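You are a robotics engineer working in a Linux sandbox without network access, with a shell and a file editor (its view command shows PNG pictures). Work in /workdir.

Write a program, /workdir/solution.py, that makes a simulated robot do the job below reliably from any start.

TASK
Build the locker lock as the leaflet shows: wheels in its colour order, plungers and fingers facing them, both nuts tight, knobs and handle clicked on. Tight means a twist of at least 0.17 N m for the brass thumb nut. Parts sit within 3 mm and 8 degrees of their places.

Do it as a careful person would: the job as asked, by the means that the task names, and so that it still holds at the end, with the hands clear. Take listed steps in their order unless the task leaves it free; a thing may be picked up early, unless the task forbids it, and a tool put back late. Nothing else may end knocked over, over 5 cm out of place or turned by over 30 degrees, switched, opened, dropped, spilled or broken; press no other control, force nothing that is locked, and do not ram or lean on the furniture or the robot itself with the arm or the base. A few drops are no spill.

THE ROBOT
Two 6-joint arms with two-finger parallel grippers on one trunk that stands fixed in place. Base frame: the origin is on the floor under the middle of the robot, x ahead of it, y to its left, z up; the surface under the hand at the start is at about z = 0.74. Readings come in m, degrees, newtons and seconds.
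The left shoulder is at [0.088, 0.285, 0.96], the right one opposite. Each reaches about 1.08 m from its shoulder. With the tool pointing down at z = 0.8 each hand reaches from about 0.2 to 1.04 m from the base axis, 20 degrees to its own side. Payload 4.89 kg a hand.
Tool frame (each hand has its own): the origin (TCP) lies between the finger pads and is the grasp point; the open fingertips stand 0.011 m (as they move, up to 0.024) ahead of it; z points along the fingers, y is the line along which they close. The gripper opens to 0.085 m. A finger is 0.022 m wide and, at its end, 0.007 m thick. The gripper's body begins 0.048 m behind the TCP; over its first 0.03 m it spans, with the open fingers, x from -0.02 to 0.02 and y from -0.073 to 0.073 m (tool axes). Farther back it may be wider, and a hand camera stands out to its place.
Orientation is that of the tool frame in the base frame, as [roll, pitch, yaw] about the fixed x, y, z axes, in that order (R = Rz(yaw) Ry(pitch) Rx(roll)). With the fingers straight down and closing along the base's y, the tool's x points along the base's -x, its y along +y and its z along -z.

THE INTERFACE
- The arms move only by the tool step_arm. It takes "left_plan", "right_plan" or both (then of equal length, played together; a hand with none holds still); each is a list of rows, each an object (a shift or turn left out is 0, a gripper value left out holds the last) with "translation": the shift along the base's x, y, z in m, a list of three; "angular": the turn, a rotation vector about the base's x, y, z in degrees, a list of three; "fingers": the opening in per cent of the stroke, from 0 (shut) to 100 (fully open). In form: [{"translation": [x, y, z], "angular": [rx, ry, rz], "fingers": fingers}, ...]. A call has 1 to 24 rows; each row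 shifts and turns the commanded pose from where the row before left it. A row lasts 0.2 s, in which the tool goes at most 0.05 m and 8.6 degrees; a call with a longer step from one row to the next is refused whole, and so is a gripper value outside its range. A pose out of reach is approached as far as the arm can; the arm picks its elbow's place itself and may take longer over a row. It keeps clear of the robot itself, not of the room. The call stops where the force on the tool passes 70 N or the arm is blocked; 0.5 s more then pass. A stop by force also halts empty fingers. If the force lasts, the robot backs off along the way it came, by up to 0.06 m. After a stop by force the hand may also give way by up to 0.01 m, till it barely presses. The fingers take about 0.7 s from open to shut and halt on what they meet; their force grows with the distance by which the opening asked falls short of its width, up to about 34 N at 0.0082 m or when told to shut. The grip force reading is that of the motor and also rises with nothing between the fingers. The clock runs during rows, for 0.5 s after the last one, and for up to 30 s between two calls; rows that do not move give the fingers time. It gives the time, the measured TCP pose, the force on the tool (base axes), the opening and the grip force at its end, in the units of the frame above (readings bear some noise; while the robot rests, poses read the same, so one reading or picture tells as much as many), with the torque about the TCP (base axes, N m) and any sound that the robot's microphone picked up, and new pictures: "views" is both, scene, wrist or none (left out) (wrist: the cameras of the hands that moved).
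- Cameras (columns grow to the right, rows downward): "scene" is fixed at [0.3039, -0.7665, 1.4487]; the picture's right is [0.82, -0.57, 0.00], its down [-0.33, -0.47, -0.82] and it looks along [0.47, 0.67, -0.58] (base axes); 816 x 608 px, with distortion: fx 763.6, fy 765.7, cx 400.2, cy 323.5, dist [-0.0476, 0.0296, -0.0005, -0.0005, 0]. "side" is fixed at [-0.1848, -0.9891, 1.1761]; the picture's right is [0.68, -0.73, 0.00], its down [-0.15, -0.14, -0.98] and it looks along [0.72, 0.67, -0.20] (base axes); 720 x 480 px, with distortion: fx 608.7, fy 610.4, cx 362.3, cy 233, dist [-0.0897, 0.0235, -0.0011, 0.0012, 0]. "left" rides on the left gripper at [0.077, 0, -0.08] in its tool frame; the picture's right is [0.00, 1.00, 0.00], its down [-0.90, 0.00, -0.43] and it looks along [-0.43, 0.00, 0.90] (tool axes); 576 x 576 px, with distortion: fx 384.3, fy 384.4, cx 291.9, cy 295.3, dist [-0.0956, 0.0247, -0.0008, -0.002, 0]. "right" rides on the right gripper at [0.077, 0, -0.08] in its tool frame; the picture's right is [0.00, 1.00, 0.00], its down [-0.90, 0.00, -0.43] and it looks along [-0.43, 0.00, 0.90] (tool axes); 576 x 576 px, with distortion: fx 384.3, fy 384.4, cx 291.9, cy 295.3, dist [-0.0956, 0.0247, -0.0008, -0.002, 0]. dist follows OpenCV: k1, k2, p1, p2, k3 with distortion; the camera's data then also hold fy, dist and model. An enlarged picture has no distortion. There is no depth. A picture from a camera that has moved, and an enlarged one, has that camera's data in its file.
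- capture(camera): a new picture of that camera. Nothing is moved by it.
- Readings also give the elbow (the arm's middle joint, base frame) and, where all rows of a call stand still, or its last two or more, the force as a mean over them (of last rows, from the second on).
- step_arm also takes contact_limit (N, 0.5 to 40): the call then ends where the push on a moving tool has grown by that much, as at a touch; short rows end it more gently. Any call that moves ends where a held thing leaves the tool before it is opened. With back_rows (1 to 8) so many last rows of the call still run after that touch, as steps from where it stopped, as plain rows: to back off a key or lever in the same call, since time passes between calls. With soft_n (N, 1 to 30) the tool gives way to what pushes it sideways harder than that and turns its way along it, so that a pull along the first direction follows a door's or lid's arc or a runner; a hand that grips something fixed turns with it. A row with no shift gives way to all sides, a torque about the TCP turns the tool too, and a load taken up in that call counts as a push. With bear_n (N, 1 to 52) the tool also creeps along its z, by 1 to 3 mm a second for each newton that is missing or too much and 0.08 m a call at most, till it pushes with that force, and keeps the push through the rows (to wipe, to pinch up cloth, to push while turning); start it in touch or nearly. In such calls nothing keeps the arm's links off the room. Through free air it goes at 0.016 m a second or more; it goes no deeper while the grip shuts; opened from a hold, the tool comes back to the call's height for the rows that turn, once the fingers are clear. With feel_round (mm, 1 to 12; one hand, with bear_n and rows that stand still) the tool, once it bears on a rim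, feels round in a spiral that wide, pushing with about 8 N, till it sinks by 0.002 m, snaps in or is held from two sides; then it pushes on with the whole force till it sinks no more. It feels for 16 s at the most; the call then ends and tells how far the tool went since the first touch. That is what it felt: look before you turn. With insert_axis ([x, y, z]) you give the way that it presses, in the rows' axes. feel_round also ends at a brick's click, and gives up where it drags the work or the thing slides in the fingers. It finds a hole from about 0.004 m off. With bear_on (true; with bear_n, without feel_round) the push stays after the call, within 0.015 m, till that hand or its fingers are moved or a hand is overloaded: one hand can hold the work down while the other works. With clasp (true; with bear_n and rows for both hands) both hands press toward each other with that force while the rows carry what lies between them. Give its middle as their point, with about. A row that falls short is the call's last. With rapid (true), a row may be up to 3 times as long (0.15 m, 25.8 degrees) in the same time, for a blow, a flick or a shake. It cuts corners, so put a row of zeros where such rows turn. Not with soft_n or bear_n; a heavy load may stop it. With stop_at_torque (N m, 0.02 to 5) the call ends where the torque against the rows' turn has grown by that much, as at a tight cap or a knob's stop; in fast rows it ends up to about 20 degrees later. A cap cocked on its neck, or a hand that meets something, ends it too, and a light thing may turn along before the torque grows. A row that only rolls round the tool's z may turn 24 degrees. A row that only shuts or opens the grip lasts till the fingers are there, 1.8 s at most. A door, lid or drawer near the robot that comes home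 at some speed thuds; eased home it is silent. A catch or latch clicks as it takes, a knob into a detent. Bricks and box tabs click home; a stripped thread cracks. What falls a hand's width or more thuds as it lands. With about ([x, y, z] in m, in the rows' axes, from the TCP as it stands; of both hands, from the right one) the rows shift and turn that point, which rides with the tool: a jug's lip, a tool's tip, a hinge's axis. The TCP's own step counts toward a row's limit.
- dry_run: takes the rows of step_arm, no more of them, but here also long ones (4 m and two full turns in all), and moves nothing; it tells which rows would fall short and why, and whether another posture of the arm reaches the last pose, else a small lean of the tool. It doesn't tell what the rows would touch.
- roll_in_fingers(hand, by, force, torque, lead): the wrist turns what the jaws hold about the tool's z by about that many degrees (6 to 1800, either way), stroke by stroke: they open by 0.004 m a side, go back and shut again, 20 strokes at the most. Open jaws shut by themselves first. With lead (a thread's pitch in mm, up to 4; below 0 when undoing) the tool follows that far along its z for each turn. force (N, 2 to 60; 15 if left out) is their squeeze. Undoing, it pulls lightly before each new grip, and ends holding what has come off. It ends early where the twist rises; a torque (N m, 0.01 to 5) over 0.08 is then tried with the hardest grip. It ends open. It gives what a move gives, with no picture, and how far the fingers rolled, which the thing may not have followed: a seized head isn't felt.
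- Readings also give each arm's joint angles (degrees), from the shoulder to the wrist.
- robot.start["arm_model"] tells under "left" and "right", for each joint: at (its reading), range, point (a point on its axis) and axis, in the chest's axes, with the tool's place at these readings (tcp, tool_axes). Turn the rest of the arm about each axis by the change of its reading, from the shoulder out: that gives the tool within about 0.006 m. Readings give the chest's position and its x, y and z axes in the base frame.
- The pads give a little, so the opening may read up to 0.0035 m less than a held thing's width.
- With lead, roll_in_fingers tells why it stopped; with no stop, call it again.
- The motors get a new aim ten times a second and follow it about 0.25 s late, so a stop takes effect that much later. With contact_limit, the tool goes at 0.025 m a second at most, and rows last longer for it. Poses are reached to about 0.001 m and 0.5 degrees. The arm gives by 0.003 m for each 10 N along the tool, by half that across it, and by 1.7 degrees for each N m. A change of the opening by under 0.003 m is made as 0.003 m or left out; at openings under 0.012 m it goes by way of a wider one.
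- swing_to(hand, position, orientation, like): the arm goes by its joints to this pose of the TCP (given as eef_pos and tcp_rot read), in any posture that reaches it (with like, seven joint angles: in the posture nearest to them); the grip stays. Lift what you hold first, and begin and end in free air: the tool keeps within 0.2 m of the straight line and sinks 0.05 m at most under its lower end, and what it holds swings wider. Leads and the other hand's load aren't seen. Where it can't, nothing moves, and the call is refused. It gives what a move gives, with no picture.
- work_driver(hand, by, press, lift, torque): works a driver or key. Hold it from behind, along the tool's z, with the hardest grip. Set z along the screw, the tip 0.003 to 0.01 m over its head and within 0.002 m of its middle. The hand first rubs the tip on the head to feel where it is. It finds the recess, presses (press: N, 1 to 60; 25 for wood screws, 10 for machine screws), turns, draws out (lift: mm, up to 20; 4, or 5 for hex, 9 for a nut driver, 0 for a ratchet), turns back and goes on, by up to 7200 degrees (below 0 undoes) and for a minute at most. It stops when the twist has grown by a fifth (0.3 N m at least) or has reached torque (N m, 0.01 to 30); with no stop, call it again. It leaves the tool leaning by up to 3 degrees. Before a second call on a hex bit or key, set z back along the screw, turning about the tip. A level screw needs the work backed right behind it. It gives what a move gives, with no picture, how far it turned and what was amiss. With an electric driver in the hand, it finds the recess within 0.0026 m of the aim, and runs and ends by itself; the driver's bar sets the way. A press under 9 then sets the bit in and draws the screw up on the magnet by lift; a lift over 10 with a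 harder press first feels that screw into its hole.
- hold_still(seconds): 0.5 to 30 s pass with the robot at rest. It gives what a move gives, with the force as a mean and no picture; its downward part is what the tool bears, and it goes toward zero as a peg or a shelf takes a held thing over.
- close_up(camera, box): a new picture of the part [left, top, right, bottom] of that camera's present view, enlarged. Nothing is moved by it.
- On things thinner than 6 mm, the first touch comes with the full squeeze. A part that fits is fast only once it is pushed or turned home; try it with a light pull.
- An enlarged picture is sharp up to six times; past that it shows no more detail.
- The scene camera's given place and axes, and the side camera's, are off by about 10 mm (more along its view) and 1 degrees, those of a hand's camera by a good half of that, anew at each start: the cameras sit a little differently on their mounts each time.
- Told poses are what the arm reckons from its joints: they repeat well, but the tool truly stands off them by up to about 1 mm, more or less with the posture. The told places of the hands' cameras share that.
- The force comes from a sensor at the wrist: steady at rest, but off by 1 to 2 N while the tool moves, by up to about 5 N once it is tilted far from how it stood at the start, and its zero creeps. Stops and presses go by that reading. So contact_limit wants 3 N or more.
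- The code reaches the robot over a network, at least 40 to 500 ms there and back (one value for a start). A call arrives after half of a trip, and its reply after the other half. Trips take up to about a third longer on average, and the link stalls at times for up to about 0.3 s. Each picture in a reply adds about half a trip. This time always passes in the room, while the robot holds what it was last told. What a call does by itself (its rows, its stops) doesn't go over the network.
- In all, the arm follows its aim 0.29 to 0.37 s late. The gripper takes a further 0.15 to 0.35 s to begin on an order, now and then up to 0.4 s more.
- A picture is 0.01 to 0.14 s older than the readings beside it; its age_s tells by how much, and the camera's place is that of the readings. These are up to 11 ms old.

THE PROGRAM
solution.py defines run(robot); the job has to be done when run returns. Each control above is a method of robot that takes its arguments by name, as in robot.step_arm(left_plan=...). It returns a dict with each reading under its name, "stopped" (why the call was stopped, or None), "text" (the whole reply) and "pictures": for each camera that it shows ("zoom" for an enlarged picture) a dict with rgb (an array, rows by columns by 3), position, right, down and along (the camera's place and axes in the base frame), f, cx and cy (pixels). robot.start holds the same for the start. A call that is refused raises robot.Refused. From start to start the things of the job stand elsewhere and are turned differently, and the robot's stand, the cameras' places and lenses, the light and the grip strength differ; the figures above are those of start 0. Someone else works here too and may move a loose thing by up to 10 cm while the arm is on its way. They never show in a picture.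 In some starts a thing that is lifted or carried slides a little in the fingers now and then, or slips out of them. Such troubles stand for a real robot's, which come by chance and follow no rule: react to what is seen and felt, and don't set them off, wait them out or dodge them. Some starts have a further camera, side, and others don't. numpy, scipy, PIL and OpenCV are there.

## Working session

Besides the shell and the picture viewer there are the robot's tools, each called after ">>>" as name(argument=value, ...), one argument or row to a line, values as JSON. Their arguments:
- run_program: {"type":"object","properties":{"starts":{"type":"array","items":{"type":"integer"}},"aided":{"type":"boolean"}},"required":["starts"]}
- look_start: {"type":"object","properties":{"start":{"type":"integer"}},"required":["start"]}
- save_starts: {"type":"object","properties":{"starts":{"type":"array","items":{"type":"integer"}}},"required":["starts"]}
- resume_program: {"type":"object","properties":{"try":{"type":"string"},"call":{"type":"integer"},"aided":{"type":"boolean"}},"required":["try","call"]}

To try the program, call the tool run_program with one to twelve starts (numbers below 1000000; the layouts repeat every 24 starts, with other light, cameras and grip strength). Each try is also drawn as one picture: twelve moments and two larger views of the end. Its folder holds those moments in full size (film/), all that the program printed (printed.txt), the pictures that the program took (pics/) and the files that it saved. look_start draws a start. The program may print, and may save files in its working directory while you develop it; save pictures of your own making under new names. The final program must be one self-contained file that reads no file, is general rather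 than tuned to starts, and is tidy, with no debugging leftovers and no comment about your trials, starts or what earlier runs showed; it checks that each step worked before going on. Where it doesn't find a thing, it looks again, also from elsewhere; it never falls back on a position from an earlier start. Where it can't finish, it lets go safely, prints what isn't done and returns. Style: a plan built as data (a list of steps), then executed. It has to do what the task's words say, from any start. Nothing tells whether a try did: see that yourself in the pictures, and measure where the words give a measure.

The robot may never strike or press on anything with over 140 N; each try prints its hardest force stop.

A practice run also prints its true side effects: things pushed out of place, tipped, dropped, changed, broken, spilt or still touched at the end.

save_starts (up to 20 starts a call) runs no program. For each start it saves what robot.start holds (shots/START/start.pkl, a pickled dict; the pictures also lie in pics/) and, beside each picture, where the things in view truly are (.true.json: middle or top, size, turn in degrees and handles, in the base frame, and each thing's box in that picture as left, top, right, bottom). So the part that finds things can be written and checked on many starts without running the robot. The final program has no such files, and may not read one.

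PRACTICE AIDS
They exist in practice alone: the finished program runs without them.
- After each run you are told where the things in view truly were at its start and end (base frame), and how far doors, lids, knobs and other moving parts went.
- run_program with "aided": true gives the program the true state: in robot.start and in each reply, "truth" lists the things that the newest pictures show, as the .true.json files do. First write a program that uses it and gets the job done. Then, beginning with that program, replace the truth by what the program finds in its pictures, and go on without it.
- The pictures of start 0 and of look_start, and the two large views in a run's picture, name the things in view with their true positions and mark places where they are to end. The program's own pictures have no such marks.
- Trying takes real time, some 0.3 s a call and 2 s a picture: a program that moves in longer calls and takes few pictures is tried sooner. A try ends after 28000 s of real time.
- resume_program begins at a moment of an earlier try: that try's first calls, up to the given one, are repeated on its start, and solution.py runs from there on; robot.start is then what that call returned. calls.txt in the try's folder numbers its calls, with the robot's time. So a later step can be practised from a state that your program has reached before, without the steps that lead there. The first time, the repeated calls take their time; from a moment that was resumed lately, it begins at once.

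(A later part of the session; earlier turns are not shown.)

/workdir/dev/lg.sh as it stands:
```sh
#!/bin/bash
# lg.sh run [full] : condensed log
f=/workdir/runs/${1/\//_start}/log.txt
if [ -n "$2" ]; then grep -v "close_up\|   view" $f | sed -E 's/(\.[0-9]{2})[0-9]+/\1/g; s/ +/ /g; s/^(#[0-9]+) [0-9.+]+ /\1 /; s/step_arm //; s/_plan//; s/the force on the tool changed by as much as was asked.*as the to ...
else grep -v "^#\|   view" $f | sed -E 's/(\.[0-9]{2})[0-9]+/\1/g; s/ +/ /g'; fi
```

```bash
cd /workdir; for s in 18 19 20 23; do echo "== $s"; dev/lg.sh 017/$s | grep -v "^ try\|patch" | tac | awk '{print} /^DROP/{exit}' | tac | head -50; done
```

```text
== 18
DROP collar 24 28
SETBACK the collar slipped out of the fingers
 examine collar [849.62 4.4 776. ] 58 0.48 [882.41 5.02 771.36] 34.15 72.21
 examine collar [882.41 5.02 771.36] 18 0.47 [882.62 5.13 771.84] 34.11 70.51
 examine collar [849.67 94.4 776. ] 58 0.39 [786.91 74.88 748.38] 85.90 90.83
 examine collar [849.57 -85.6 776. ] 58 0.41 [ 786.25 -102.45 747.49] 88.18 -88.87
 examine collar [849.73 184.4 776. ] 58 0.38 [838.55 210.35 772.13] 77.59 0.22
 examine collar [849.62 4.4 776. ] 58 0.47 [882.57 5.22 771.48] 34.01 -97.42
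 examine collar [882.57 5.22 771.48] 18 0.46 [882.53 5.12 772.14] 34.18 -118.14
 examine collar [849.67 94.4 776. ] 58 0.40 [786.78 85.22 748.03] 85.73 -89.52
 examine collar [849.57 -85.6 776. ] 58 0.42 [ 786.31 -109.6 748.51] 87.89 -88.75
 examine collar [ 786.31 -109.6 748.51] 18 0.30 [ 781.18 -107.2 781.73] 81.00 89.25
 examine collar [849.73 184.4 776. ] 58 0.41 [847.46 192.42 764.65] 73.29 26.93
 examine collar [933.29 34.92 750. ] 23 0.42 [899.76 6.61 754.12] 83.73 92.54
 examine collar [899.76 6.61 754.12] 18 0.46 [882.54 5. 771.4 ] 33.59 104.90
 examine collar [945.2 -56.29 750. ] 23 0.48 [919.05 -46.31 776.02] 75.56 91.29
 examine collar [919.05 -46.31 776.02] 18 0.55 [914.31 -30.05 755.87] 74.12 85.98
SETBACK no collar can be gripped
 examine collar [773.28 -81.58 750. ] 23 0.33 [785.9 -84.67 752.01] 83.51 -90.21
 examine collar [849.6 -30.01 776. ] 58 0.48 [785.71 -88.01 747.32] 89.68 -89.51
 examine collar [785.71 -88.01 747.32] 18 0.37 [787.31 -88.22 749.43] 82.54 -89.89
 examine collar [849.65 59.99 776. ] 58 0.35 [787.26 15.13 748.63] 84.98 -87.84
 examine collar [ 849.55 -120.01 776. ] 58 0.37 [ 830.54 -149.58 776.17] 80.55 -0.62
 examine collar [849.71 149.99 776. ] 58 0.36 [787.12 86.18 751.44] 85.92 -90.73
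 examine collar [849.6 -30.01 776. ] 58 0.44 [882.71 5.01 771.36] 33.14 70.36
 examine collar [882.71 5.01 771.36] 18 0.46 [882.76 5.04 771.62] 33.97 -129.36
 examine collar [849.65 59.99 776. ] 58 0.37 [786.93 5.62 748.47] 86.27 -90.60
 examine collar [ 849.55 -120.01 776. ] 58 0.39 [ 813.98 -150.67 777.98] 89.57 -179.60
 examine collar [849.71 149.99 776. ] 58 0.38 [787.13 111.44 748.68] 84.76 91.00
 examine collar [ 923.37 -181.88 750. ] 23 0.31 [ 942.98 -189.15 751.97] 85.66 -4.22
 examine collar [775.68 74.64 750. ] 23 0.36 [786.55 46.73 750.01] 84.62 -90.96
 examine collar [849.6 -30.01 776. ] 58 0.46 [882.92 5.14 770.73] 32.12 81.69
 examine collar [882.92 5.14 770.73] 18 0.47 [882.29 5.13 771.72] 33.90 59.20
 examine collar [849.65 59.99 776. ] 58 0.32 [888.05 5.25 776.14] 53.46 -100.46
 examine collar [ 849.55 -120.01 776. ] 58 0.34 [ 850.58 -150.36 834.85] 84.75 0.22
 examine collar [849.71 149.99 776. ] 58 0.37 [809.3 187.21 756.61] 84.87 -179.55
 examine collar [ 727.96 -102.98 750. ] 23 0.11 [714.66 -90.35 819.35] 60.67 -75.08
 examine collar [849.6 -30.01 776. ] 58 0.46 [882.76 5.02 770.99] 32.96 -97.34
 examine collar [882.76 5.02 770.99] 18 0.47 [882.41 5.02 771.5 ] 33.88 -109.06
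 examine collar [849.65 59.99 776. ] 58 0.45 [882.41 5.34 771.78] 34.44 -86.77
 examine collar [882.41 5.34 771.78] 18 0.46 [900.33 3.07 757.63] 87.25 89.21
 examine collar [ 849.55 -120.01 776. ] 58 0.31 [ 853. -118.21 758.46] 30.00 88.35
 examine collar [849.71 149.99 776. ] 58 0.33 [814.49 198.62 755. ] 87.56 -0.01
 examine collar [ 932.89 -116.87 750. ] 23 0.50 [919.24 -93.69 758.93] 88.90 89.38
 examine collar [919.24 -93.69 758.93] 18 0.41 [918.63 -68.02 757.5 ] 89.85 -89.90
 examine collar [ 929.47 -133.26 750. ] 23 0.35 [ 908.13 -145.11 754.77] 74.85 178.57
 examine collar [ 922.13 -189.06 750. ] 23 0.30 [ 944.12 -182.16 751.94] 44.77 148.54
 examine collar [849.6 -30.01 776. ] 58 0.45 [882.64 5. 771.33] 33.15 82.54
 examine collar [882.64 5. 771.33] 18 0.47 [882.61 5.04 771.56] 33.91 82.08
 examine collar [849.65 59.99 776. ] 58 0.31 [883.14 13.17 764.92] 64.71 1.73
== 19
DROP click spring 11 17
SETBACK the click spring slipped out of the fingers
 examine click spring [1048.62 69.29 750. ] 26 0.80 [1053.14 69.5 748.22] 88.25 -61.81
MOVE click spring left 0.01 seat 0.0 26.0 
 confirm click spring 0.00 [ -0.76 5.77 0. 0. 0. -46.42] False
SETBACK the click spring is not as it was last seen
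 examine click spring [851.08 215.31 776. ] 58 0.37 [857.18 232.34 760.15] 178.32 -91.34
 examine click spring [851.08 125.31 776. ] 58 0.74 [861.06 148.02 771.34] 89.17 -141.80
 examine click spring [861.06 148.02 771.34] 18 0.81 [860.72 147.67 771.1 ] 179.76 80.01
MOVE click spring left 39.52 None 161.90 28 rough
 confirm click spring 0.92 [-0.34 0.12 0. 0. 0. 0. ] False
 aimed [ 0.88 0.04 21.93 0.1 0.17 -0.03]
 lowered [ 0.87 -0.01 -0.11 -0.05 0.32 0.05] [ 0.1 -0.5 4.7] 0
 examine click spring [721.08 152.27 750. ] 26 0.84 [718.25 156.11 748.63] 179.57 -106.35
MOVE click spring left 35.45 None 162.16 29 rough
 confirm click spring 0.74 [-0.67 0.25 0. 0. 0. 0. ] False
 aimed [ 0.35 -0.19 22.1 0.08 -0.16 0.07]
 lowered [0.6 0. 1.22 0.03 0.04 0. ] [-0.5 -0.3 6.5] 0
 examine click spring [701.14 135.67 750. ] 26 0.88 [701.61 135.13 751.1 ] 91.88 -147.63
MOVE click spring left 13.37 None 69.71 31 rough
 confirm click spring 0.80 [-0.22 0.62 0. 0. 0. 0. ] False
 aimed [ 0.1 -0.73 21.71 0.05 -0.25 0.26]
 lowered [-0.2 -0.72 -1.01 0.26 0.18 -0.29] [-0.3 1.2 -0.6] 0
 examine click spring [716.93 127.19 750. ] 26 0.89 [717.66 126.63 751.89] 94.02 -126.50
MOVE click spring left 10.88 None 52.02 24 rough
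 confirm click spring 0.94 [ 0.4 -0.29 0. 0. 0. 0. ] False
SETBACK the fingers shut to 0 mm on the click spring
SKIPPED click spring tries
Stopped because tries. Not done: click spring, cam, fence, the check of the inner parts, cover, nut, nut, handle, knob, knob, knob, the check of the knobs and the handle.
== 20
DROP fence 4 9
SETBACK the fence slipped out of the fingers
 examine fence [849.47 66.3 776. ] 58 0.61 [790.02 66.52 765.73] 0.0 -90.47
 examine fence [790.02 66.52 765.73] 18 0.27 [770.42 81.45 755.93] 168.69 105.60
 examine fence [849.54 156.3 776. ] 58 0.46 [790.74 110.47 766.37] 179.42 108.86
 examine fence [790.74 110.47 766.37] 18 0.23 [768.11 108.88 752.69] 101.25 -90.98
 examine fence [849.39 -23.7 776. ] 58 0.42 [790.24 11.47 765.11] 167.45 80.67
 examine fence [790.24 11.47 765.11] 18 0.21 [774.54 33.92 776.66] 88.19 114.30
 examine fence [ 849.32 -113.7 776. ] 58 0.31 [ 920.96 -154.04 776.76] 87.86 -93.60
 examine fence [849.47 66.3 776. ] 58 0.58 [787.12 67.58 768.4 ] 101.62 -95.26
 examine fence [787.12 67.58 768.4 ] 18 0.28 [770.5 84.22 755.62] 168.82 106.01
 examine fence [849.54 156.3 776. ] 58 0.46 [784.79 100.49 765.98] 179.80 -57.25
 examine fence [784.79 100.49 765.98] 18 0.26 [770.67 100.52 754.63] 169.61 106.22
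 examine fence [849.39 -23.7 776. ] 58 0.42 [789.95 -20.74 775.36] 165.57 178.76
 examine fence [789.95 -20.74 775.36] 18 0.38 [789.43 -33.38 761.42] 173.62 -178.93
 examine fence [ 849.32 -113.7 776. ] 58 0.32 [ 920.67 -158.52 776.5 ] 88.64 -94.90
 examine fence [849.47 66.3 776. ] 58 0.63 [790.19 66.86 765.71] 179.42 134.89
 examine fence [790.19 66.86 765.71] 18 0.43 [790.26 65.45 752.14] 15.45 -90.26
 examine fence [849.54 156.3 776. ] 58 0.51 [790.38 96.94 765.42] 179.22 -39.49
 examine fence [790.38 96.94 765.42] 18 0.42 [790.75 96.94 751.22] 164.52 71.95
 examine fence [849.39 -23.7 776. ] 58 0.36 [793.69 2.64 783.38] 110.79 85.85
 examine fence [ 849.32 -113.7 776. ] 58 0.35 [ 921.46 -169.36 758.51] 115.19 -102.60
 examine fence [774.09 80.76 750. ] 103 0.37 [789.06 67.6 755.1 ] 101.00 82.86
 examine fence [849.47 66.3 776. ] 58 0.65 [786.88 66.85 767.02] 80.69 91.55
 examine fence [786.88 66.85 767.02] 18 0.43 [769.32 69.8 806.18] 175.81 28.03
 examine fence [849.54 156.3 776. ] 58 0.50 [790.71 98.09 766.21] 179.52 -16.94
 examine fence [790.71 98.09 766.21] 18 0.42 [790.3 67.04 760.19] 175.02 -146.65
 examine fence [849.39 -23.7 776. ] 58 0.37 [789.11 -14.23 772.18] 158.34 134.90
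 examine fence [ 849.32 -113.7 776. ] 58 0.32 [ 920.7 -163.8 779.69] 113.92 -115.98
 examine fence [871.34 226.53 750. ] 103 0.31 [934.47 163.7 758.08] 154.44 86.43
 examine fence [893.01 224.58 750. ] 103 0.32 [918.39 186.04 786.6 ] 94.20 -81.66
 examine fence [849.47 66.3 776. ] 58 0.58 [784.5 66.65 765.7 ] 179.33 -109.21
 examine fence [784.5 66.65 765.7 ] 18 0.31 [780.52 83.55 786.73] 93.20 93.83
 examine fence [849.54 156.3 776. ] 58 0.39 [792.97 102.44 785.21] 108.35 92.16
 examine fence [849.39 -23.7 776. ] 58 0.53 [786.51 21.37 768.66] 80.00 93.09
 examine fence [786.51 21.37 768.66] 18 0.29 [768.97 40.6 759.99] 161.58 97.66
 examine fence [ 849.32 -113.7 776. ] 58 0.36 [ 912.57 -140.98 794.61] 76.11 -81.34
 examine fence [775.38 125.39 750. ] 103 0.34 [788.5 65.68 758.41] 164.54 87.56
 examine fence [671.83 606.62 750. ] 103 0.44 [681.79 636.67 749.74] 13.23 1.05
 examine fence [681.79 636.67 749.74] 18 0.43 [680.91 636.35 749.38] 11.60 1.09
 examine fence [849.47 66.3 776. ] 58 0.58 [790.34 66.59 765.77] 0.0 -90.48
 examine fence [790.34 66.59 765.77] 18 0.32 [781.33 71.89 787.28] 93.97 90.82
 examine fence [849.54 156.3 776. ] 58 0.45 [792.74 102.43 787.46] 109.10 85.31
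 examine fence [792.74 102.43 787.46] 18 0.35 [782.66 90.5 791.63] 96.94 90.04
 examine fence [849.39 -23.7 776. ] 58 0.53 [786.22 31.71 767.39] 99.42 -92.05
 examine fence [786.22 31.71 767.39] 18 0.23 [771.02 62.13 776.05] 93.92 113.14
 examine fence [ 849.32 -113.7 776. ] 58 0.38 [ 922.59 -160.32 759.23] 136.07 -113.43
SKIPPED fence a fence is nowhere to be found
Stopped because a fence is nowhere to be found. Not done: the check of the inner parts, cover, nut, nut, handle, knob, knob, knob, the check of the knobs and the handle.
== 23
DROP cam 16 21
SETBACK the cam slipped out of the fingers
 examine cam [928.2 -68.85 750. ] 54 0.35 [904.4 -66.89 756.79] 96.87 168.66
 examine cam [951.43 -56.3 750. ] 54 0.37 [906.77 -53.99 758.28] 81.95 172.07
 examine cam [ 939.23 -127.8 750. ] 54 0.41 [908.66 -84.8 752.1 ] 88.27 14.21
 examine cam [ 877.72 -169.62 750. ] 54 0.28 [ 907.01 -112.54 755.22] 93.47 22.05
 examine cam [ 902.1 -178.76 750. ] 54 0.20 [ 931.26 -132.16 758.85] 3.33 0.67
 examine cam [ 941.78 -161.56 750. ] 54 0.29 [934.79 -94.56 760.09] 8.81 -179.63
 examine cam [850.95 -62.65 776. ] 58 0.71 [856.49 -43.07 781.11] 0.0 -67.19
 examine cam [856.49 -43.07 781.11] 18 0.77 [856.29 -43.31 781.54] 0.0 -66.90
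MOVE cam right 1.59 seat 0.0 23.0 
 confirm cam 0.86 [-0.08 0.36 0. 0. 0. 0.21] False
 taken 12.9 0.90 [-0.08 0.15 0. 0. 0. 0.07] False
 held 12.9 0.90 0.82
 base [0.45 0.4 ] 0.83
 aimed [ 0.12 -0.03 31.62 0.01 -0.01 0.11]
 lowered [ 0.04 -0.39 0.02 -0.08 -0.05 0.11] [-2.9 -2.8 3.8] 0
 left [0.51 0.5 0. 0. 0. 0.12] 0.75
MOVE fence left 3.79 seat 18.0 26.0 
 confirm fence 0.90 [-0.84 -0.97 0. 0. 0. -0.01] False
 taken 16.0 0.94 [ 0.03 0.05 0. 0. 0. -0.15] False
SETBACK the left arm was stopped on its way: stopped in row 12 (left hand): the held thing left the tool; the commanded pose is now the measured one
 examine fence [984.62 162.88 750. ] 103 0.90 [988.03 164.55 746.55] 179.79 -148.34
MOVE fence left 35.23 None 129.85 24 rough
 confirm fence 0.91 [-0. -0.33 0. 0. 0. 0. ] False
 aimed [ 0.63 0.24 22.19 0.14 -0.04 0.23]
 lowered [ 1.03 0.54 -0.81 0.14 -0.04 0.23] [ 1.1 -5.1 -3.1] 0
 examine fence [808.73 345.88 750. ] 103 0.88 [810.14 343.39 746.55] 179.40 36.49
MOVE fence left 35.72 None 130.01 24 rough
 confirm fence 0.96 [ 0. -0.26 0. 0. 0. 0. ] False
 aimed [ 0.38 0.91 20.99 -0.33 0.04 -0.26]
 lowered [-0.42 0.61 -1.28 -0.31 -0.17 -0.31] [ 1.9 -5.1 1.1] 0
 examine fence [810.59 333.71 750. ] 103 0.89 [808.87 336.81 746.7 ] 179.91 -169.89
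MOVE fence left 35.87 None 129.98 24 rough
 confirm fence 0.94 [ 0.18 -0.08 0. 0. 0. 0. ] False
 aimed [-1.46 -0.61 20.11 0.19 -0. -0.18]
 lowered [-1.31 -0.71 0.22 0.19 -0.1 -0.18] [ 1. -4.6 2.8] 0
 examine fence [820.53 293.14 750. ] 103 0.89 [819.97 291.4 746.51] 179.95 -125.88
MOVE fence left 36.33 None 162.03 24 rough
 confirm fence 0.94 [0.23 0.3 0. 0. 0. 0. ] False
 aimed [ 0.35 -0.87 22.15 0.06 -0.19 0.19]
 lowered [ 0.67 -0.55 -0.96 0.11 -0.28 0.19] [-1.2 4.7 -4.8] 0
 examine fence [681.41 216.67 750. ] 103 0.88 [681.3 214.34 746.71] 179.76 -32.80
MOVE fence left 34.90 None 130.11 24 rough
 confirm fence 0.93 [0.09 0. 0. 0. 0. 0. ] False
 aimed [ 0.19 -0.35 21.48 -0.05 0.2 -0.26]
 lowered [-0.14 -0.41 0.11 0.06 0.03 -0.26] [ 2. -5.4 -0.2] 0
 examine fence [725.12 263.41 750. ] 103 0.87 [726.52 261.28 746.94] 179.65 2.66
MOVE fence left 35.09 None 130.08 24 rough
 confirm fence 0.92 [-0.05 0.18 0. 0. 0. 0. ] False
```

```bash
cd /workdir; for r in 016/3 016/9 016/12 016/13 017/12 017/13 017/14 017/15 017/16 017/17 017/18 017/19 017/20 017/21 017/22 017/23; do echo "== $r"; dev/lg.sh $r | grep -v "^ try\|patch" | awk '/^MOVE/{m=$0; if(p>0){print "      -> " $0; p--}} /SETBACK/ && !/slipped out/{print "  " m " :: " substr($0,9,70); p=1} /examine/{if(p>0 && $0 ~ /\] [0-9]+ 0\.[6-9]/) print "      " $0}' | cut -c1-170; done
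```

```text
== 016/3
  MOVE spacer right 2.43e-07 seat 0.0 28.0  :: the right arm was stopped on its way: stopped in row 7 (right hand): t
       examine spacer [874.01 -84.93 750. ] 26 0.98 [872.89 -85.25 750.15] 8.53e-07 -179.92
      -> MOVE spacer right 1.68e-07 seat 8.53e-07 28.0 
  MOVE red wheel left 2.47 seat 6.0 23.0  :: the left arm was stopped on its way: stopped in row 4 (left hand): the
       examine red wheel [982.03 463.88 750. ] 41 0.88 [984.47 464.57 755. ] 8.53e-07 116.86
      -> MOVE red wheel left 2.52 seat 6.0 23.0 
  MOVE cam left 1.72 seat 0.0 23.0  :: the cam is not as it was last seen
       examine cam [666.23 94.53 750. ] 54 0.84 [665.54 95.41 759.5 ] 0.0 20.72
      -> MOVE cam left 1.73 seat 0.0 23.0 
  MOVE cover right 3.45 seat 36.0 66.0  :: the right arm was stopped on its way: stopped in row 24 (right hand): 
       examine cover [729.42 94.35 750. ] 175 0.98 [731.73 89.02 743. ] 0.0 -90.62
      -> MOVE cover left 6.86 seat 0.0 66.0 
  MOVE handle right 1.36 None 41.99 56 rough :: the fingers shut to 22 mm on the handle
       examine handle [1032.42 -331.96 750. ] 40 0.72 [1024.75 -332.42 754. ] 0.0 -24.53
      -> MOVE handle right 7.43 None 30.0 22.0 
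  MOVE handle right 7.43 None 30.0 22.0  :: the right arm was stopped on its way: stopped in row 21 (right hand): 
       examine handle [764.47 -93.24 750. ] 40 0.72 [755.98 -93.09 754. ] 8.53e-07 -119.49
      -> MOVE handle left 0.88 click 0.0 22.0 
  MOVE handle left 0.88 click 0.0 22.0  :: the left arm was stopped on its way: stopped in row 7 (left hand): the
       examine handle [742.93 -39.13 750. ] 40 0.73 [737.14 -36.75 754. ] 0.0 -111.71
      -> MOVE handle left 1.46 click 6.0 22.0 
  MOVE handle left 1.46 click 6.0 22.0  :: the left arm was stopped on its way: stopped in row 5 (left hand): the
       examine handle [717.18 -23.35 750. ] 40 0.76 [719.93 -24.53 758.4 ] 42.10 61.16
      -> MOVE handle right 1.99 click 6.0 22.0 
== 016/9
  MOVE spacer left 0.57 seat 0.0 28.0  :: the left arm was stopped on its way: stopped in row 16 (left hand): th
       examine spacer [588.3 87.42 750. ] 26 0.86 [588.6 87.43 748.33] 88.34 20.85
      -> MOVE spacer right 2.73 seat 24.0 28.0 
  MOVE collar left 2.01 seat 11.99 28.0  :: the left arm was stopped on its way: stopped in row 5 (left hand): the
       examine collar [965.91 119.08 750. ] 23 0.94 [966.74 119.19 744.65] 0.0 -179.91
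      -> MOVE collar left 1.92 seat 11.99 28.0 
  MOVE red wheel left 1.50 seat 0.0 23.0  :: the fingers shut to 0 mm on the red wheel
       examine red wheel [972.01 212.23 750. ] 41 0.91 [973.27 210.9 755. ] 8.53e-07 -41.02
      -> MOVE red wheel left 2.85 seat 11.99 23.0 
== 016/12
  MOVE click spring left 5.53 None 6.0 26.0  :: the left arm was stopped on its way: stopped in row 1 (left hand): the
       examine click spring [989.69 398.85 750. ] 26 0.89 [993.93 400.48 749.75] 1.20e-06 112.09
      -> MOVE click spring left 5.64 None 6.0 26.0 
  MOVE cover right 7.22 seat 41.99 74.39  :: the cover is not seen in the fingers
       examine cover [950.65 -22.24 750. ] 175 0.83 [963.54 -63.91 758.78] 1.20e-06 -80.71
       examine cover [963.54 -63.91 758.78] 18 0.84 [963.38 -64.04 758.84] 1.86 -80.71
      -> MOVE cover right 7.39 seat 41.99 74.39 
== 016/13
  MOVE click spring left 12.74 None 18.0 30.0  :: the click spring is not as it was last seen
      -> MOVE click spring left 12.80 None 18.00 30.0 
  MOVE fence right 2.03 seat 0.0 26.0  :: the fingers met something on their way to the fence
       examine fence [680.83 57.26 750. ] 103 0.89 [684.62 58.22 755.77] 5.83 -90.68
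      -> MOVE fence left 2.05 seat 0.0 26.0 
  MOVE nut left 1.11e-06 screw 0.0 33.8  :: the nut is not as it was last seen
       examine nut [672.83 102.88 750. ] 28 0.97 [672.91 104.42 745.8 ] 1.90e-06 -179.51
      -> MOVE nut left 2.82e-07 screw 0.0 33.8 
== 017/12
  MOVE nut left 7.59e-07 screw 0.0 33.8  :: the left arm was stopped on its way: stopped in row 10 (left hand): th
       examine nut [655.3 16.91 750. ] 28 0.94 [655.37 15.97 745.8 ] 0.0 0.23
      -> MOVE nut left 2.90e-06 screw 0.0 33.8 
  MOVE nut right 6.34 None 71.56 32 rough :: the nut did not come up
       examine nut [ 816.4 -216.63 750. ] 28 0.88 [ 815.57 -216.35 752.71] 89.45 77.10
      -> MOVE nut right 6.75 None 71.45 32 rough
  MOVE nut right 6.75 None 71.45 32 rough :: the nut did not come up
       examine nut [ 823.06 -221.34 750. ] 28 0.89 [ 822.58 -221.35 752.42] 89.54 62.63
      -> MOVE nut right 6.98 None 89.54 32 rough
  MOVE knob left 16.20 None 81.83 34 rough :: the knob is not as it was last seen
       examine knob [711.64 218.24 750. ] 31 0.64 [709.49 217.63 754.37] 131.83 141.70
      -> MOVE knob left 18.45 None 81.83 34 rough
  MOVE knob left 18.45 None 81.83 34 rough :: the knob is not as it was last seen
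       examine knob [711.85 218.5 750. ] 31 0.62 [709.53 217.55 754.12] 131.85 141.81
      -> MOVE knob left 18.63 None 81.85 34 rough
  MOVE knob left 18.63 None 81.85 34 rough :: the knob is not as it was last seen
       examine knob [711.69 218.6 750. ] 31 0.64 [709.46 217.59 754.17] 131.45 143.21
      -> MOVE knob left 19.05 None 89.45 34 rough
  MOVE knob left 19.05 None 89.45 34 rough :: the knob is not as it was last seen
       examine knob [711.5 218.75 750. ] 31 0.63 [709.48 217.41 752.22] 137.56 -19.31
      -> MOVE knob left 18.54 None 87.56 34 rough
  MOVE knob left 18.54 None 87.56 34 rough :: the left arm was stopped on its way: stopped in row 5 (left hand): the
       examine knob [696.69 159.81 750. ] 31 0.66 [696.7 159.99 750.19] 164.32 -165.25
      -> MOVE knob left 33.94 None 164.32 34 rough
== 017/13
  MOVE fence right 2.03 seat 0.0 26.0  :: no fence can be gripped
       examine fence [765.35 -13.73 750. ] 103 0.88 [769.89 -13.99 747. ] 8.53e-07 -90.14
  MOVE fence right 2.03 seat 0.0 26.0  :: no fence can be gripped
       examine fence [765.41 -13.56 750. ] 103 0.88 [769.97 -14.07 747. ] 0.0 -90.17
== 017/14
  MOVE collar left 0.97 seat 6.0 28.0  :: the left arm was stopped on its way: stopped in row 23 (left hand): th
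       examine collar [663.41 108.77 750. ] 23 0.94 [663.51 110.05 744.65] 0.0 -179.65
      -> MOVE collar left 4.63e-07 seat 0.0 28.0 
  MOVE red wheel left 1.51 seat 8.53e-07 23.0  :: the red wheel is not as it was last seen
       examine red wheel [694.95 257.01 750. ] 41 0.95 [696.74 258.45 755. ] 1.90e-06 -174.85
      -> MOVE red wheel left 1.52 seat 8.53e-07 23.0 
  MOVE click spring right 8.98 None 48.17 30 rough :: the fingers shut to 0 mm on the click spring
       examine click spring [736.17 85.25 750. ] 26 0.82 [733.04 83.58 749.01] 89.10 -72.94
      -> MOVE click spring left 9.55 None 39.10 20 rough
  MOVE cover right 4.57 seat 8.99 66.0  :: the cover did not come up
       examine cover [1014.38 -180.64 750. ] 175 0.79 [1011.21 -178.45 755.83] 0.0 -86.98
      -> MOVE cover right 13.60 seat 42.08 72.87 
  MOVE cover right 13.60 seat 42.08 72.87  :: the cover did not come up
       examine cover [1016.61 -177.55 750. ] 175 0.87 [1014.9 -178.97 755.89] 8.53e-07 -94.28
      -> MOVE cover right 8.77 seat 42.34 66.0 
  MOVE handle right 7.54 None 30.0 22.0  :: the right arm was stopped on its way: stopped in row 7 (right hand): t
       examine handle [ 959.18 -412.57 753.55] 18 0.78 [ 951.75 -412.25 754. ] 0.0 -6.86
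      -> MOVE handle right 0.09 click 0.0 22.0 
  MOVE knob left 6.61 None 76.92 34 rough :: the knob is not as it was last seen
      -> MOVE knob left 6.73 None 76.92 34 rough
== 017/15
  MOVE cover right 3.55 seat 36.0 66.0  :: no cover can be gripped
       examine cover [948.4 -15.27 750. ] 175 0.76 [946.65 -19.12 749.1 ] 2.39 -90.34
  MOVE cover right 3.55 seat 36.0 66.0  :: no cover can be gripped
       examine cover [948.34 -15.15 750. ] 175 0.75 [946.42 -19.12 749.18] 2.39 -90.33
== 017/16
  MOVE spacer right 1.73e-07 seat 0.0 28.0  :: the right arm was stopped on its way: stopped in row 15 (right hand): 
       examine spacer [ 864.83 -164.98 750. ] 26 0.98 [ 863.84 -165.14 750.15] 0.0 -0.07
      -> MOVE spacer right 0.02 seat 0.0 28.0 
  MOVE click spring left 1.16 seat 6.0 26.0  :: the fingers shut to 0 mm on the click spring
       examine click spring [675.65 297.94 750. ] 26 0.93 [675.99 300.41 749.75] 1.70e-06 165.41
      -> MOVE click spring left 1.17 seat 6.0 26.0 
  MOVE knob right 2.90 None 32.0 34 rough :: the knob is not as it was last seen
      -> MOVE nut right 0.31 screw 0.0 33.8 
  MOVE handle right 0.02 click 0.0 22.0  :: the right arm was stopped on its way: stopped in row 11 (right hand): 
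       examine handle [737.23 -92.7 750. ] 40 0.80 [735.59 -99.98 754. ] 0.0 86.49
      -> MOVE handle right 0.00 click 0.0 22.0 
  MOVE knob left 36.58 None 145.49 34 rough :: the knob is not as it was last seen
      -> MOVE knob left 0.32 click 0.0 35.0 
  MOVE knob left 0.32 click 0.0 35.0  :: the knob is not as it was last seen
      -> MOVE knob right 36.66 None 134.25 35 rough
  MOVE knob right 36.66 None 134.25 35 rough :: the knob is not as it was last seen
      -> MOVE knob left 34.28 None 149.70 34 rough
  MOVE knob left 34.28 None 149.70 34 rough :: the knob is not as it was last seen
      -> MOVE knob left 34.04 None 150.62 34 rough
  MOVE knob left 34.04 None 150.62 34 rough :: the knob is not as it was last seen
      -> MOVE knob left 37.66 None 154.32 36 rough
  MOVE knob left 37.66 None 154.32 36 rough :: the knob is not as it was last seen
== 017/17
  MOVE spacer left 3.63e-06 seat 0.0 28.0  :: the fingers shut to 0 mm on the spacer
       examine spacer [635.26 75.19 750. ] 26 0.98 [634.68 75.32 750.15] 0.0 -179.66
      -> MOVE spacer left 1.18e-06 seat 0.0 28.0 
  MOVE click spring left 0.15 seat 0.0 26.0  :: the click spring is not as it was last seen
       examine click spring [666.37 109.05 750. ] 26 0.93 [667.49 113.02 749.75] 0.0 160.91
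      -> MOVE click spring left 0.11 seat 0.0 26.0 
  MOVE fence left 2.10 seat 0.0 26.0  :: the left arm was stopped on its way: stopped in row 5 (left hand): the
       examine fence [845.32 556.01 750. ] 103 0.81 [848.16 554.77 748.39] 179.70 65.76
      -> MOVE fence left 34.80 None 130.06 24 rough
  MOVE cover right 6.99 seat 25.53 66.0  :: no cover can be gripped
       examine cover [948.49 69.7 750. ] 175 0.82 [945.74 71.55 751.26] 18.50 -89.98
  MOVE cover right 6.99 seat 25.53 66.0  :: no cover can be gripped
       examine cover [948.34 69.66 750. ] 175 0.82 [945.74 71.59 751.29] 18.51 -90.02
== 017/18
  MOVE collar left 0.92 seat 6.0 28.0  :: no collar can be gripped
== 017/19
  MOVE click spring left 0.01 seat 0.0 26.0  :: the click spring is not as it was last seen
       examine click spring [851.08 125.31 776. ] 58 0.74 [861.06 148.02 771.34] 89.17 -141.80
       examine click spring [861.06 148.02 771.34] 18 0.81 [860.72 147.67 771.1 ] 179.76 80.01
      -> MOVE click spring left 39.52 None 161.90 28 rough
  MOVE click spring left 10.88 None 52.02 24 rough :: the fingers shut to 0 mm on the click spring
== 017/20
  MOVE spacer left 7.22e-06 seat 0.0 28.0  :: the fingers shut to 0 mm on the spacer
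       examine spacer [ 568.32 -190.11 750. ] 26 0.98 [ 567.92 -189.92 750.15] 1.70e-06 -179.48
      -> MOVE spacer left 4.84e-06 seat 0.0 28.0 
  MOVE click spring left 0.16 seat 0.0 26.0  :: the click spring is not as it was last seen
      -> MOVE click spring left 0.09 seat 0.0 26.0 
== 017/21
  MOVE spacer right 2.95e-06 seat 0.0 28.0  :: the right arm was stopped on its way: stopped in row 20 (right hand): 
       examine spacer [ 851.23 -208.01 750. ] 26 0.92 [ 850.72 -205.86 750.15] 0.0 0.19
      -> MOVE spacer right 1.57 seat 0.0 28.0 
  MOVE red wheel left 1.52 seat 8.53e-07 23.0  :: the fingers shut to 0 mm on the red wheel
       examine red wheel [908.85 306.68 750. ] 41 0.89 [911.51 305.42 755. ] 0.0 -163.12
      -> MOVE red wheel left 1.51 seat 8.53e-07 23.0 
  MOVE red wheel left 12.44 None 64.89 46 rough :: the red wheel is not as it was last seen
      -> MOVE red wheel left 13.80 None 64.89 46 rough
  MOVE click spring left 0.32 seat 0.0 26.0  :: the left arm was stopped on its way: stopped in row 20 (left hand): th
       examine click spring [906.91 272.35 750. ] 26 0.85 [910.1 269.22 749.75] 0.0 43.27
      -> MOVE click spring left 0.49 seat 0.0 26.0 
  MOVE click spring left 12.61 None 18.00 30.0  :: the click spring is not as it was last seen
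       examine click spring [981.04 141.61 750. ] 26 0.92 [983.07 143.73 747.59] 46.14 139.16
      -> MOVE click spring left 6.53 None 44.36 28 rough
  MOVE click spring right 4.74 None 0.0 29 rough :: the click spring is not as it was last seen
       examine click spring [ 930.82 -138.75 750. ] 26 0.81 [ 928.62 -140.05 752.11] 91.77 -135.60
      -> MOVE click spring right 33.79 None 109.13 14 rough
  MOVE nut left 5.59e-07 screw 0.0 33.8  :: the left arm was stopped on its way: stopped in row 6 (left hand): the
       examine nut [625.83 -70.52 750. ] 28 0.97 [626.67 -72.14 745.8 ] 0.0 0.34
      -> MOVE nut left 3.26e-07 screw 0.0 33.8 
== 017/22
== 017/23
  MOVE fence left 3.79 seat 18.0 26.0  :: the left arm was stopped on its way: stopped in row 12 (left hand): th
       examine fence [984.62 162.88 750. ] 103 0.90 [988.03 164.55 746.55] 179.79 -148.34
      -> MOVE fence left 35.23 None 129.85 24 rough
```

```bash
cd /workdir; cat dev/show.py dev/common.py dev/st.py; for s in 17 23; do echo == $s; grep -n "examine fence\|   view\|MOVE fence" runs/017_start$s/log.txt | awk '/MOVE fence/{f=1} f' | cut -c1-150 | head -32; done
```

```text
# show.py run first last [cols] [scale] | show.py run n,n,n
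import sys; sys.path.insert(0,'/workdir/dev')
import pickle,cv2,numpy as np,glob
from PIL import Image
run=sys.argv[1].replace('/','_start')
ns=[]
for w in sys.argv[2].split(','):
    a=w.split('-'); ns+=list(range(int(a[0]),int(a[-1])+1))
cols=int(sys.argv[3]) if len(sys.argv)>3 else 5
sc=float(sys.argv[4]) if len(sys.argv)>4 else 0.5
ims=[]
for n in ns:
    d=pickle.load(open('/workdir/runs/%s/v/%03d.pkl'%(run,n),'rb')); im=cv2.imdecode(d['png'],1)
    im=cv2.resize(np.clip(im*1.25,0,255).astype(np.uint8),(int(576*sc),)*2,interpolation=cv2.INTER_AREA)
    cv2.putText(im,'%d %s'%(n,d['by']),(3,14),0,0.45,(0,255,0),1); ims.append(im)
h=ims[0].shape[0]; M=np.zeros((h*((len(ims)+cols-1)//cols),h*min(cols,len(ims)),3),np.uint8)
for k,i in enumerate(ims): M[k//cols*h:(k//cols+1)*h,k%cols*h:(k%cols+1)*h]=i
Image.fromarray(M).save('/workdir/tmp/m1.png')
import sys,json,glob,os,pickle
import numpy as np, cv2
from PIL import Image
np.set_printoptions(precision=2,suppress=True,linewidth=200)
def load_src(pat='*'):
    g={'__name__':'sol'}
    import types
    m=types.ModuleType('sol'); sys.modules['sol']=m
    src=''.join(open(f).read() for f in sorted(glob.glob('/workdir/src/[a-z]_%s.py'%pat)))
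    open('/workdir/tmp/_sol.py','w').write(src)
    exec(compile(src,'/workdir/tmp/_sol.py','exec'),m.__dict__)
    return m
S=load_src()
globals().update({k:v for k,v in S.__dict__.items() if not k.startswith('__')})
def pic(f):
    j=json.load(open(f[:-4]+'.json')); j['rgb']=np.array(Image.open(f).convert('RGB')); return j
def draw(view,items,img=None,step=1.0,screens=(),gain=1.3,col=(0,255,0)):
    img=np.clip(view.rgb*gain,0,255).astype(np.uint8) if img is None else img
    for shape,at in items:
        _,uv,n=view.outline(shape,inverse(view.camera)@at,step,screens)
        for u,v in np.round(uv).astype(int): img[v,u]=col
    return img
def grid(ims,out,cols,scale=1):
    h=max(i.shape[0] for i in ims);w=max(i.shape[1] for i in ims)
    M=np.zeros((h*((len(ims)+cols-1)//cols),w*cols,3),np.uint8)
    for k,i in enumerate(ims): M[k//cols*h:k//cols*h+i.shape[0],k%cols*w:k%cols*w+i.shape[1]]=i if i.ndim==3 else i[...,None]
    if scale!=1: M=cv2.resize(M,None,fx=scale,fy=scale,interpolation=cv2.INTER_AREA)
    Image.fromarray(M).save(out)
def tri(obs):
    A=np.zeros((3,3));b=np.zeros(3)
    for v,uv in obs:
        o=v.camera[:3,3]; d=v.camera[:3,:3]@np.linalg.inv(v.k)@[uv[0],uv[1],1]; d/=np.linalg.norm(d)
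        M=np.eye(3)-np.outer(d,d);A+=M;b+=M@o
    return np.linalg.solve(A,b)
def rv(run,n):
    f=glob.glob('/workdir/runs/%s/v/%03d.pkl'%(run if '_' in run else run.replace('/','_start'),n))[0]
    d=pickle.load(open(f,'rb')); v=View.__new__(View); v.__dict__.update(d)
    v.rgb=cv2.imdecode(d['png'],1); v.hand=hand_shape(d['opening']); v._slopes={}; v.accounted=np.zeros(v.rgb.shape[:2],np.uint8)
    return v
def truth(s):
    return json.load(open('/workdir/shots/%d/pics/000_scene.true.json'%(s%24)))['things']
import sys; sys.path.insert(0,'/workdir/dev')
from common import *
def state(run,n):
    d=pickle.load(open('/workdir/runs/%s/s%s.pkl'%(run.replace('/','_start'),n),'rb')); arms=[]
    for name,a in zip(('left','right'),d['arms']):
        arm=Arm.__new__(Arm); arm.name,arm.side=name,1 if name=='left' else -1; arm.__dict__.update(a); arms.append(arm)
    b=Bench(); b.base,b.table=d['base'],d['table']; b.fixtures={getattr(S,k):v for k,v in d['fix'].items()}
    b.parts=[Part(KINDS[n],at,f) for n,at,f in d['parts']]
    return b,arms
== 17
928:MOVE fence left 2.105423068314712 seat 0.0 26.0 
932:   view 182 by confirm
937:   view 183 by take
945:   view 184 by seek
948:   view 185 by seek
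952:   view 186 by examine
955:   view 187 by examine
958:   view 188 by examine
964:  examine fence [845.32 556.01 750.  ] 103 0.8188660675684559 [848.16 554.77 748.39] 179.70829920324073 65.76118653749722
965:MOVE fence left 34.80106358953508 None 130.06013949348278 24 rough
969:   view 189 by confirm
985:   view 190 by seek
988:   view 191 by seek
992:   view 192 by examine
995:   view 193 by examine
998:   view 194 by examine
1005:  examine fence [831.27 313.13 750.  ] 103 0.8174566690300256 [828.93 310.48 747.29] 171.04831430869717 -28.787797905563497
1006:MOVE fence left 34.94154038325998 None 129.4334475819861 26 rough
1009:   view 195 by confirm
1026:   view 196 by seek
1029:   view 197 by seek
1033:   view 198 by examine
1036:   view 199 by examine
1039:   view 200 by examine
1045:  examine fence [833.05 334.9  750.  ] 103 0.8043006742129077 [831.   332.08 747.82] 172.7156770253 -16.15344637113551
1046:MOVE fence left 35.129262695080136 None 129.4245651813562 26 rough
1049:   view 201 by confirm
1066:   view 202 by seek
1069:   view 203 by seek
1073:   view 204 by examine
1076:   view 205 by examine
1079:   view 206 by examine
== 23
872:MOVE fence left 3.7996613097434646 seat 18.0 26.0 
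876:   view 171 by confirm
881:   view 172 by take
889:   view 173 by seek
892:   view 174 by seek
896:   view 175 by examine
899:   view 176 by examine
902:   view 177 by examine
908:  examine fence [984.62 162.88 750.  ] 103 0.9063267444234051 [988.03 164.55 746.55] 179.79995956864508 -148.3474591691292
909:MOVE fence left 35.2335815700843 None 129.85326447261198 24 rough
912:   view 178 by confirm
929:   view 179 by seek
932:   view 180 by seek
936:   view 181 by examine
939:   view 182 by examine
942:   view 183 by examine
949:  examine fence [808.73 345.88 750.  ] 103 0.8884736952164717 [810.14 343.39 746.55] 179.40498658989264 36.49256004453616
950:MOVE fence left 35.7236978949722 None 130.01420405798902 24 rough
954:   view 184 by confirm
971:   view 185 by seek
974:   view 186 by seek
978:   view 187 by examine
981:   view 188 by examine
984:   view 189 by examine
992:  examine fence [810.59 333.71 750.  ] 103 0.8992436323203346 [808.87 336.81 746.7 ] 179.91451811887035 -169.8952143412292
993:MOVE fence left 35.87437388450654 None 129.98814554938346 24 rough
997:   view 190 by confirm
1014:   view 191 by seek
1017:   view 192 by seek
1021:   view 193 by examine
1024:   view 194 by examine
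1027:   view 195 by examine
```

```bash
cd /workdir; export OMP_NUM_THREADS=1; python3 dev/show.py 017/23 171,172,175,176,178,182 3 0.7; cp tmp/m1.png tmp/m2.png; python3 dev/show.py 017/17 182,183,186,187,189,193 3 0.7; dev/lg.sh 017/17 | grep -v "^ try\|patch" | awk '/MOVE fence/{f=1} f' | cut -c1-140
```

```text
MOVE fence left 2.10 seat 0.0 26.0 
 confirm fence 0.88 [ 0.13 -0.22 0. 0. 0. 0.12] False
 taken 16.1 0.81 [-0.14 0.49 0. 0. 0. 0.18] False
SETBACK the left arm was stopped on its way: stopped in row 5 (left hand): the held thing left the tool; the commanded pose is now the measu
 examine fence [845.32 556.01 750. ] 103 0.81 [848.16 554.77 748.39] 179.70 65.76
MOVE fence left 34.80 None 130.06 24 rough
 confirm fence 0.63 [-0.49 0.28 0. 0. 0. 0. ] False
 aimed [ 0.07 0.01 22.11 0.11 0.28 0.35]
 lowered [0.32 0.42 0.83 0.13 0.15 0.31] [1.2 1.8 0.8] 0
 examine fence [831.27 313.13 750. ] 103 0.81 [828.93 310.48 747.29] 171.04 -28.78
MOVE fence left 34.94 None 129.43 26 rough
 confirm fence 0.68 [ 1.28 -0.9 0. 0. 0. 0. ] False
 aimed [ 0.89 -0.6 21.24 0.03 0.25 0.2 ]
 lowered [ 0.92 -0.57 -1.06 0.09 0.2 0.26] [ 1.8 0.4 -0.6] 0
 examine fence [833.05 334.9 750. ] 103 0.80 [831. 332.08 747.82] 172.71 -16.15
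MOVE fence left 35.12 None 129.42 26 rough
 confirm fence 0.60 [ 0.61 -0.47 0. 0. 0. 0. ] False
 aimed [ 1.14 -0.87 20.77 -0.27 -0.18 0.18]
 lowered [ 1.14 -1.36 -1.13 -0.27 -0.18 0.28] [-0.3 0.5 0.1] 0
 examine fence [803.99 442.67 750. ] 103 0.89 [807.4 440.85 747. ] 0.0 -110.69
MOVE fence left 2.15 seat 0.0 26.0 
 confirm fence 0.90 [-0.5 0.43 0. 0. 0. 0. ] False
 taken 16.1 0.91 [-0.07 0.23 0. 0. 0. -0.09] False
 held 16.1 0.91 0.87
 base [-0.13 0.81] 0.87
 aimed [ 0.46 0.26 18.58 -0.06 -0.01 0.09]
 lowered [ 0.06 -0.4 0.24 -0.16 -0.01 0.09] [ 1.1 -1.3 -0.5] 0
 left [0.04 0.41 0. 0. 0. 0.18] 0.87
 base [-0.33 -0.63] 0.87
 base [-0.96 0.29] 0.87
 review red wheel [ 0.2 -0.25 0.77 0. 0. -1. ] [-1. 1.] [0.77, 0.89]
 review click spring [ 0.5 0.61 -0.53 -0. 0. -0.48] [] [0.95, 0.97]
 review cam [ 0.21 0.4 -0.33 0. 0. 0.17] [] [0.86, 0.93]
 review blue wheel [ 0.43 0.1 -0.2 0. 0. 0. ] [0.] [0.82, 0.88]
 review yellow wheel [ 0.47 0.27 0.23 -0. 0. -2. ] [-2. -3.] [0.84, 0.92]
 review click spring [ 0.17 -0.08 0.49 0. 0. -1.04] [] [0.85, 0.87]
 review click spring [ 0.64 0.43 -0.15 0. 0. 0.14] [] [0.95, 0.93]
 review fence [0.31 0.66 0.5 0. 0. 0.09] [] [0.94, 0.92]
MOVE cover right 6.99 seat 25.53 66.0 
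 confirm cover 1.0 [ 0.26 -0.56 0. 0. 0. 0.22] False
 taken 56.4 1.0 [-0.06 0.29 0. -0. -0. 0.04] False
DROP cover 11 15
SETBACK the cover slipped out of the fingers
 examine cover [949.52 69.32 750. ] 175 0.82 [945.88 71.71 751.12] 18.45 -89.99
SETBACK no cover can be gripped
 examine cover [948.49 69.7 750. ] 175 0.82 [945.74 71.55 751.26] 18.50 -89.98
SETBACK no cover can be gripped
 examine cover [948.34 69.66 750. ] 175 0.82 [945.74 71.59 751.29] 18.51 -90.02
SKIPPED cover no cover can be gripped
Stopped because no cover can be gripped. Not done: nut, nut, handle, knob, knob, knob, the check of the knobs and the handle.
```

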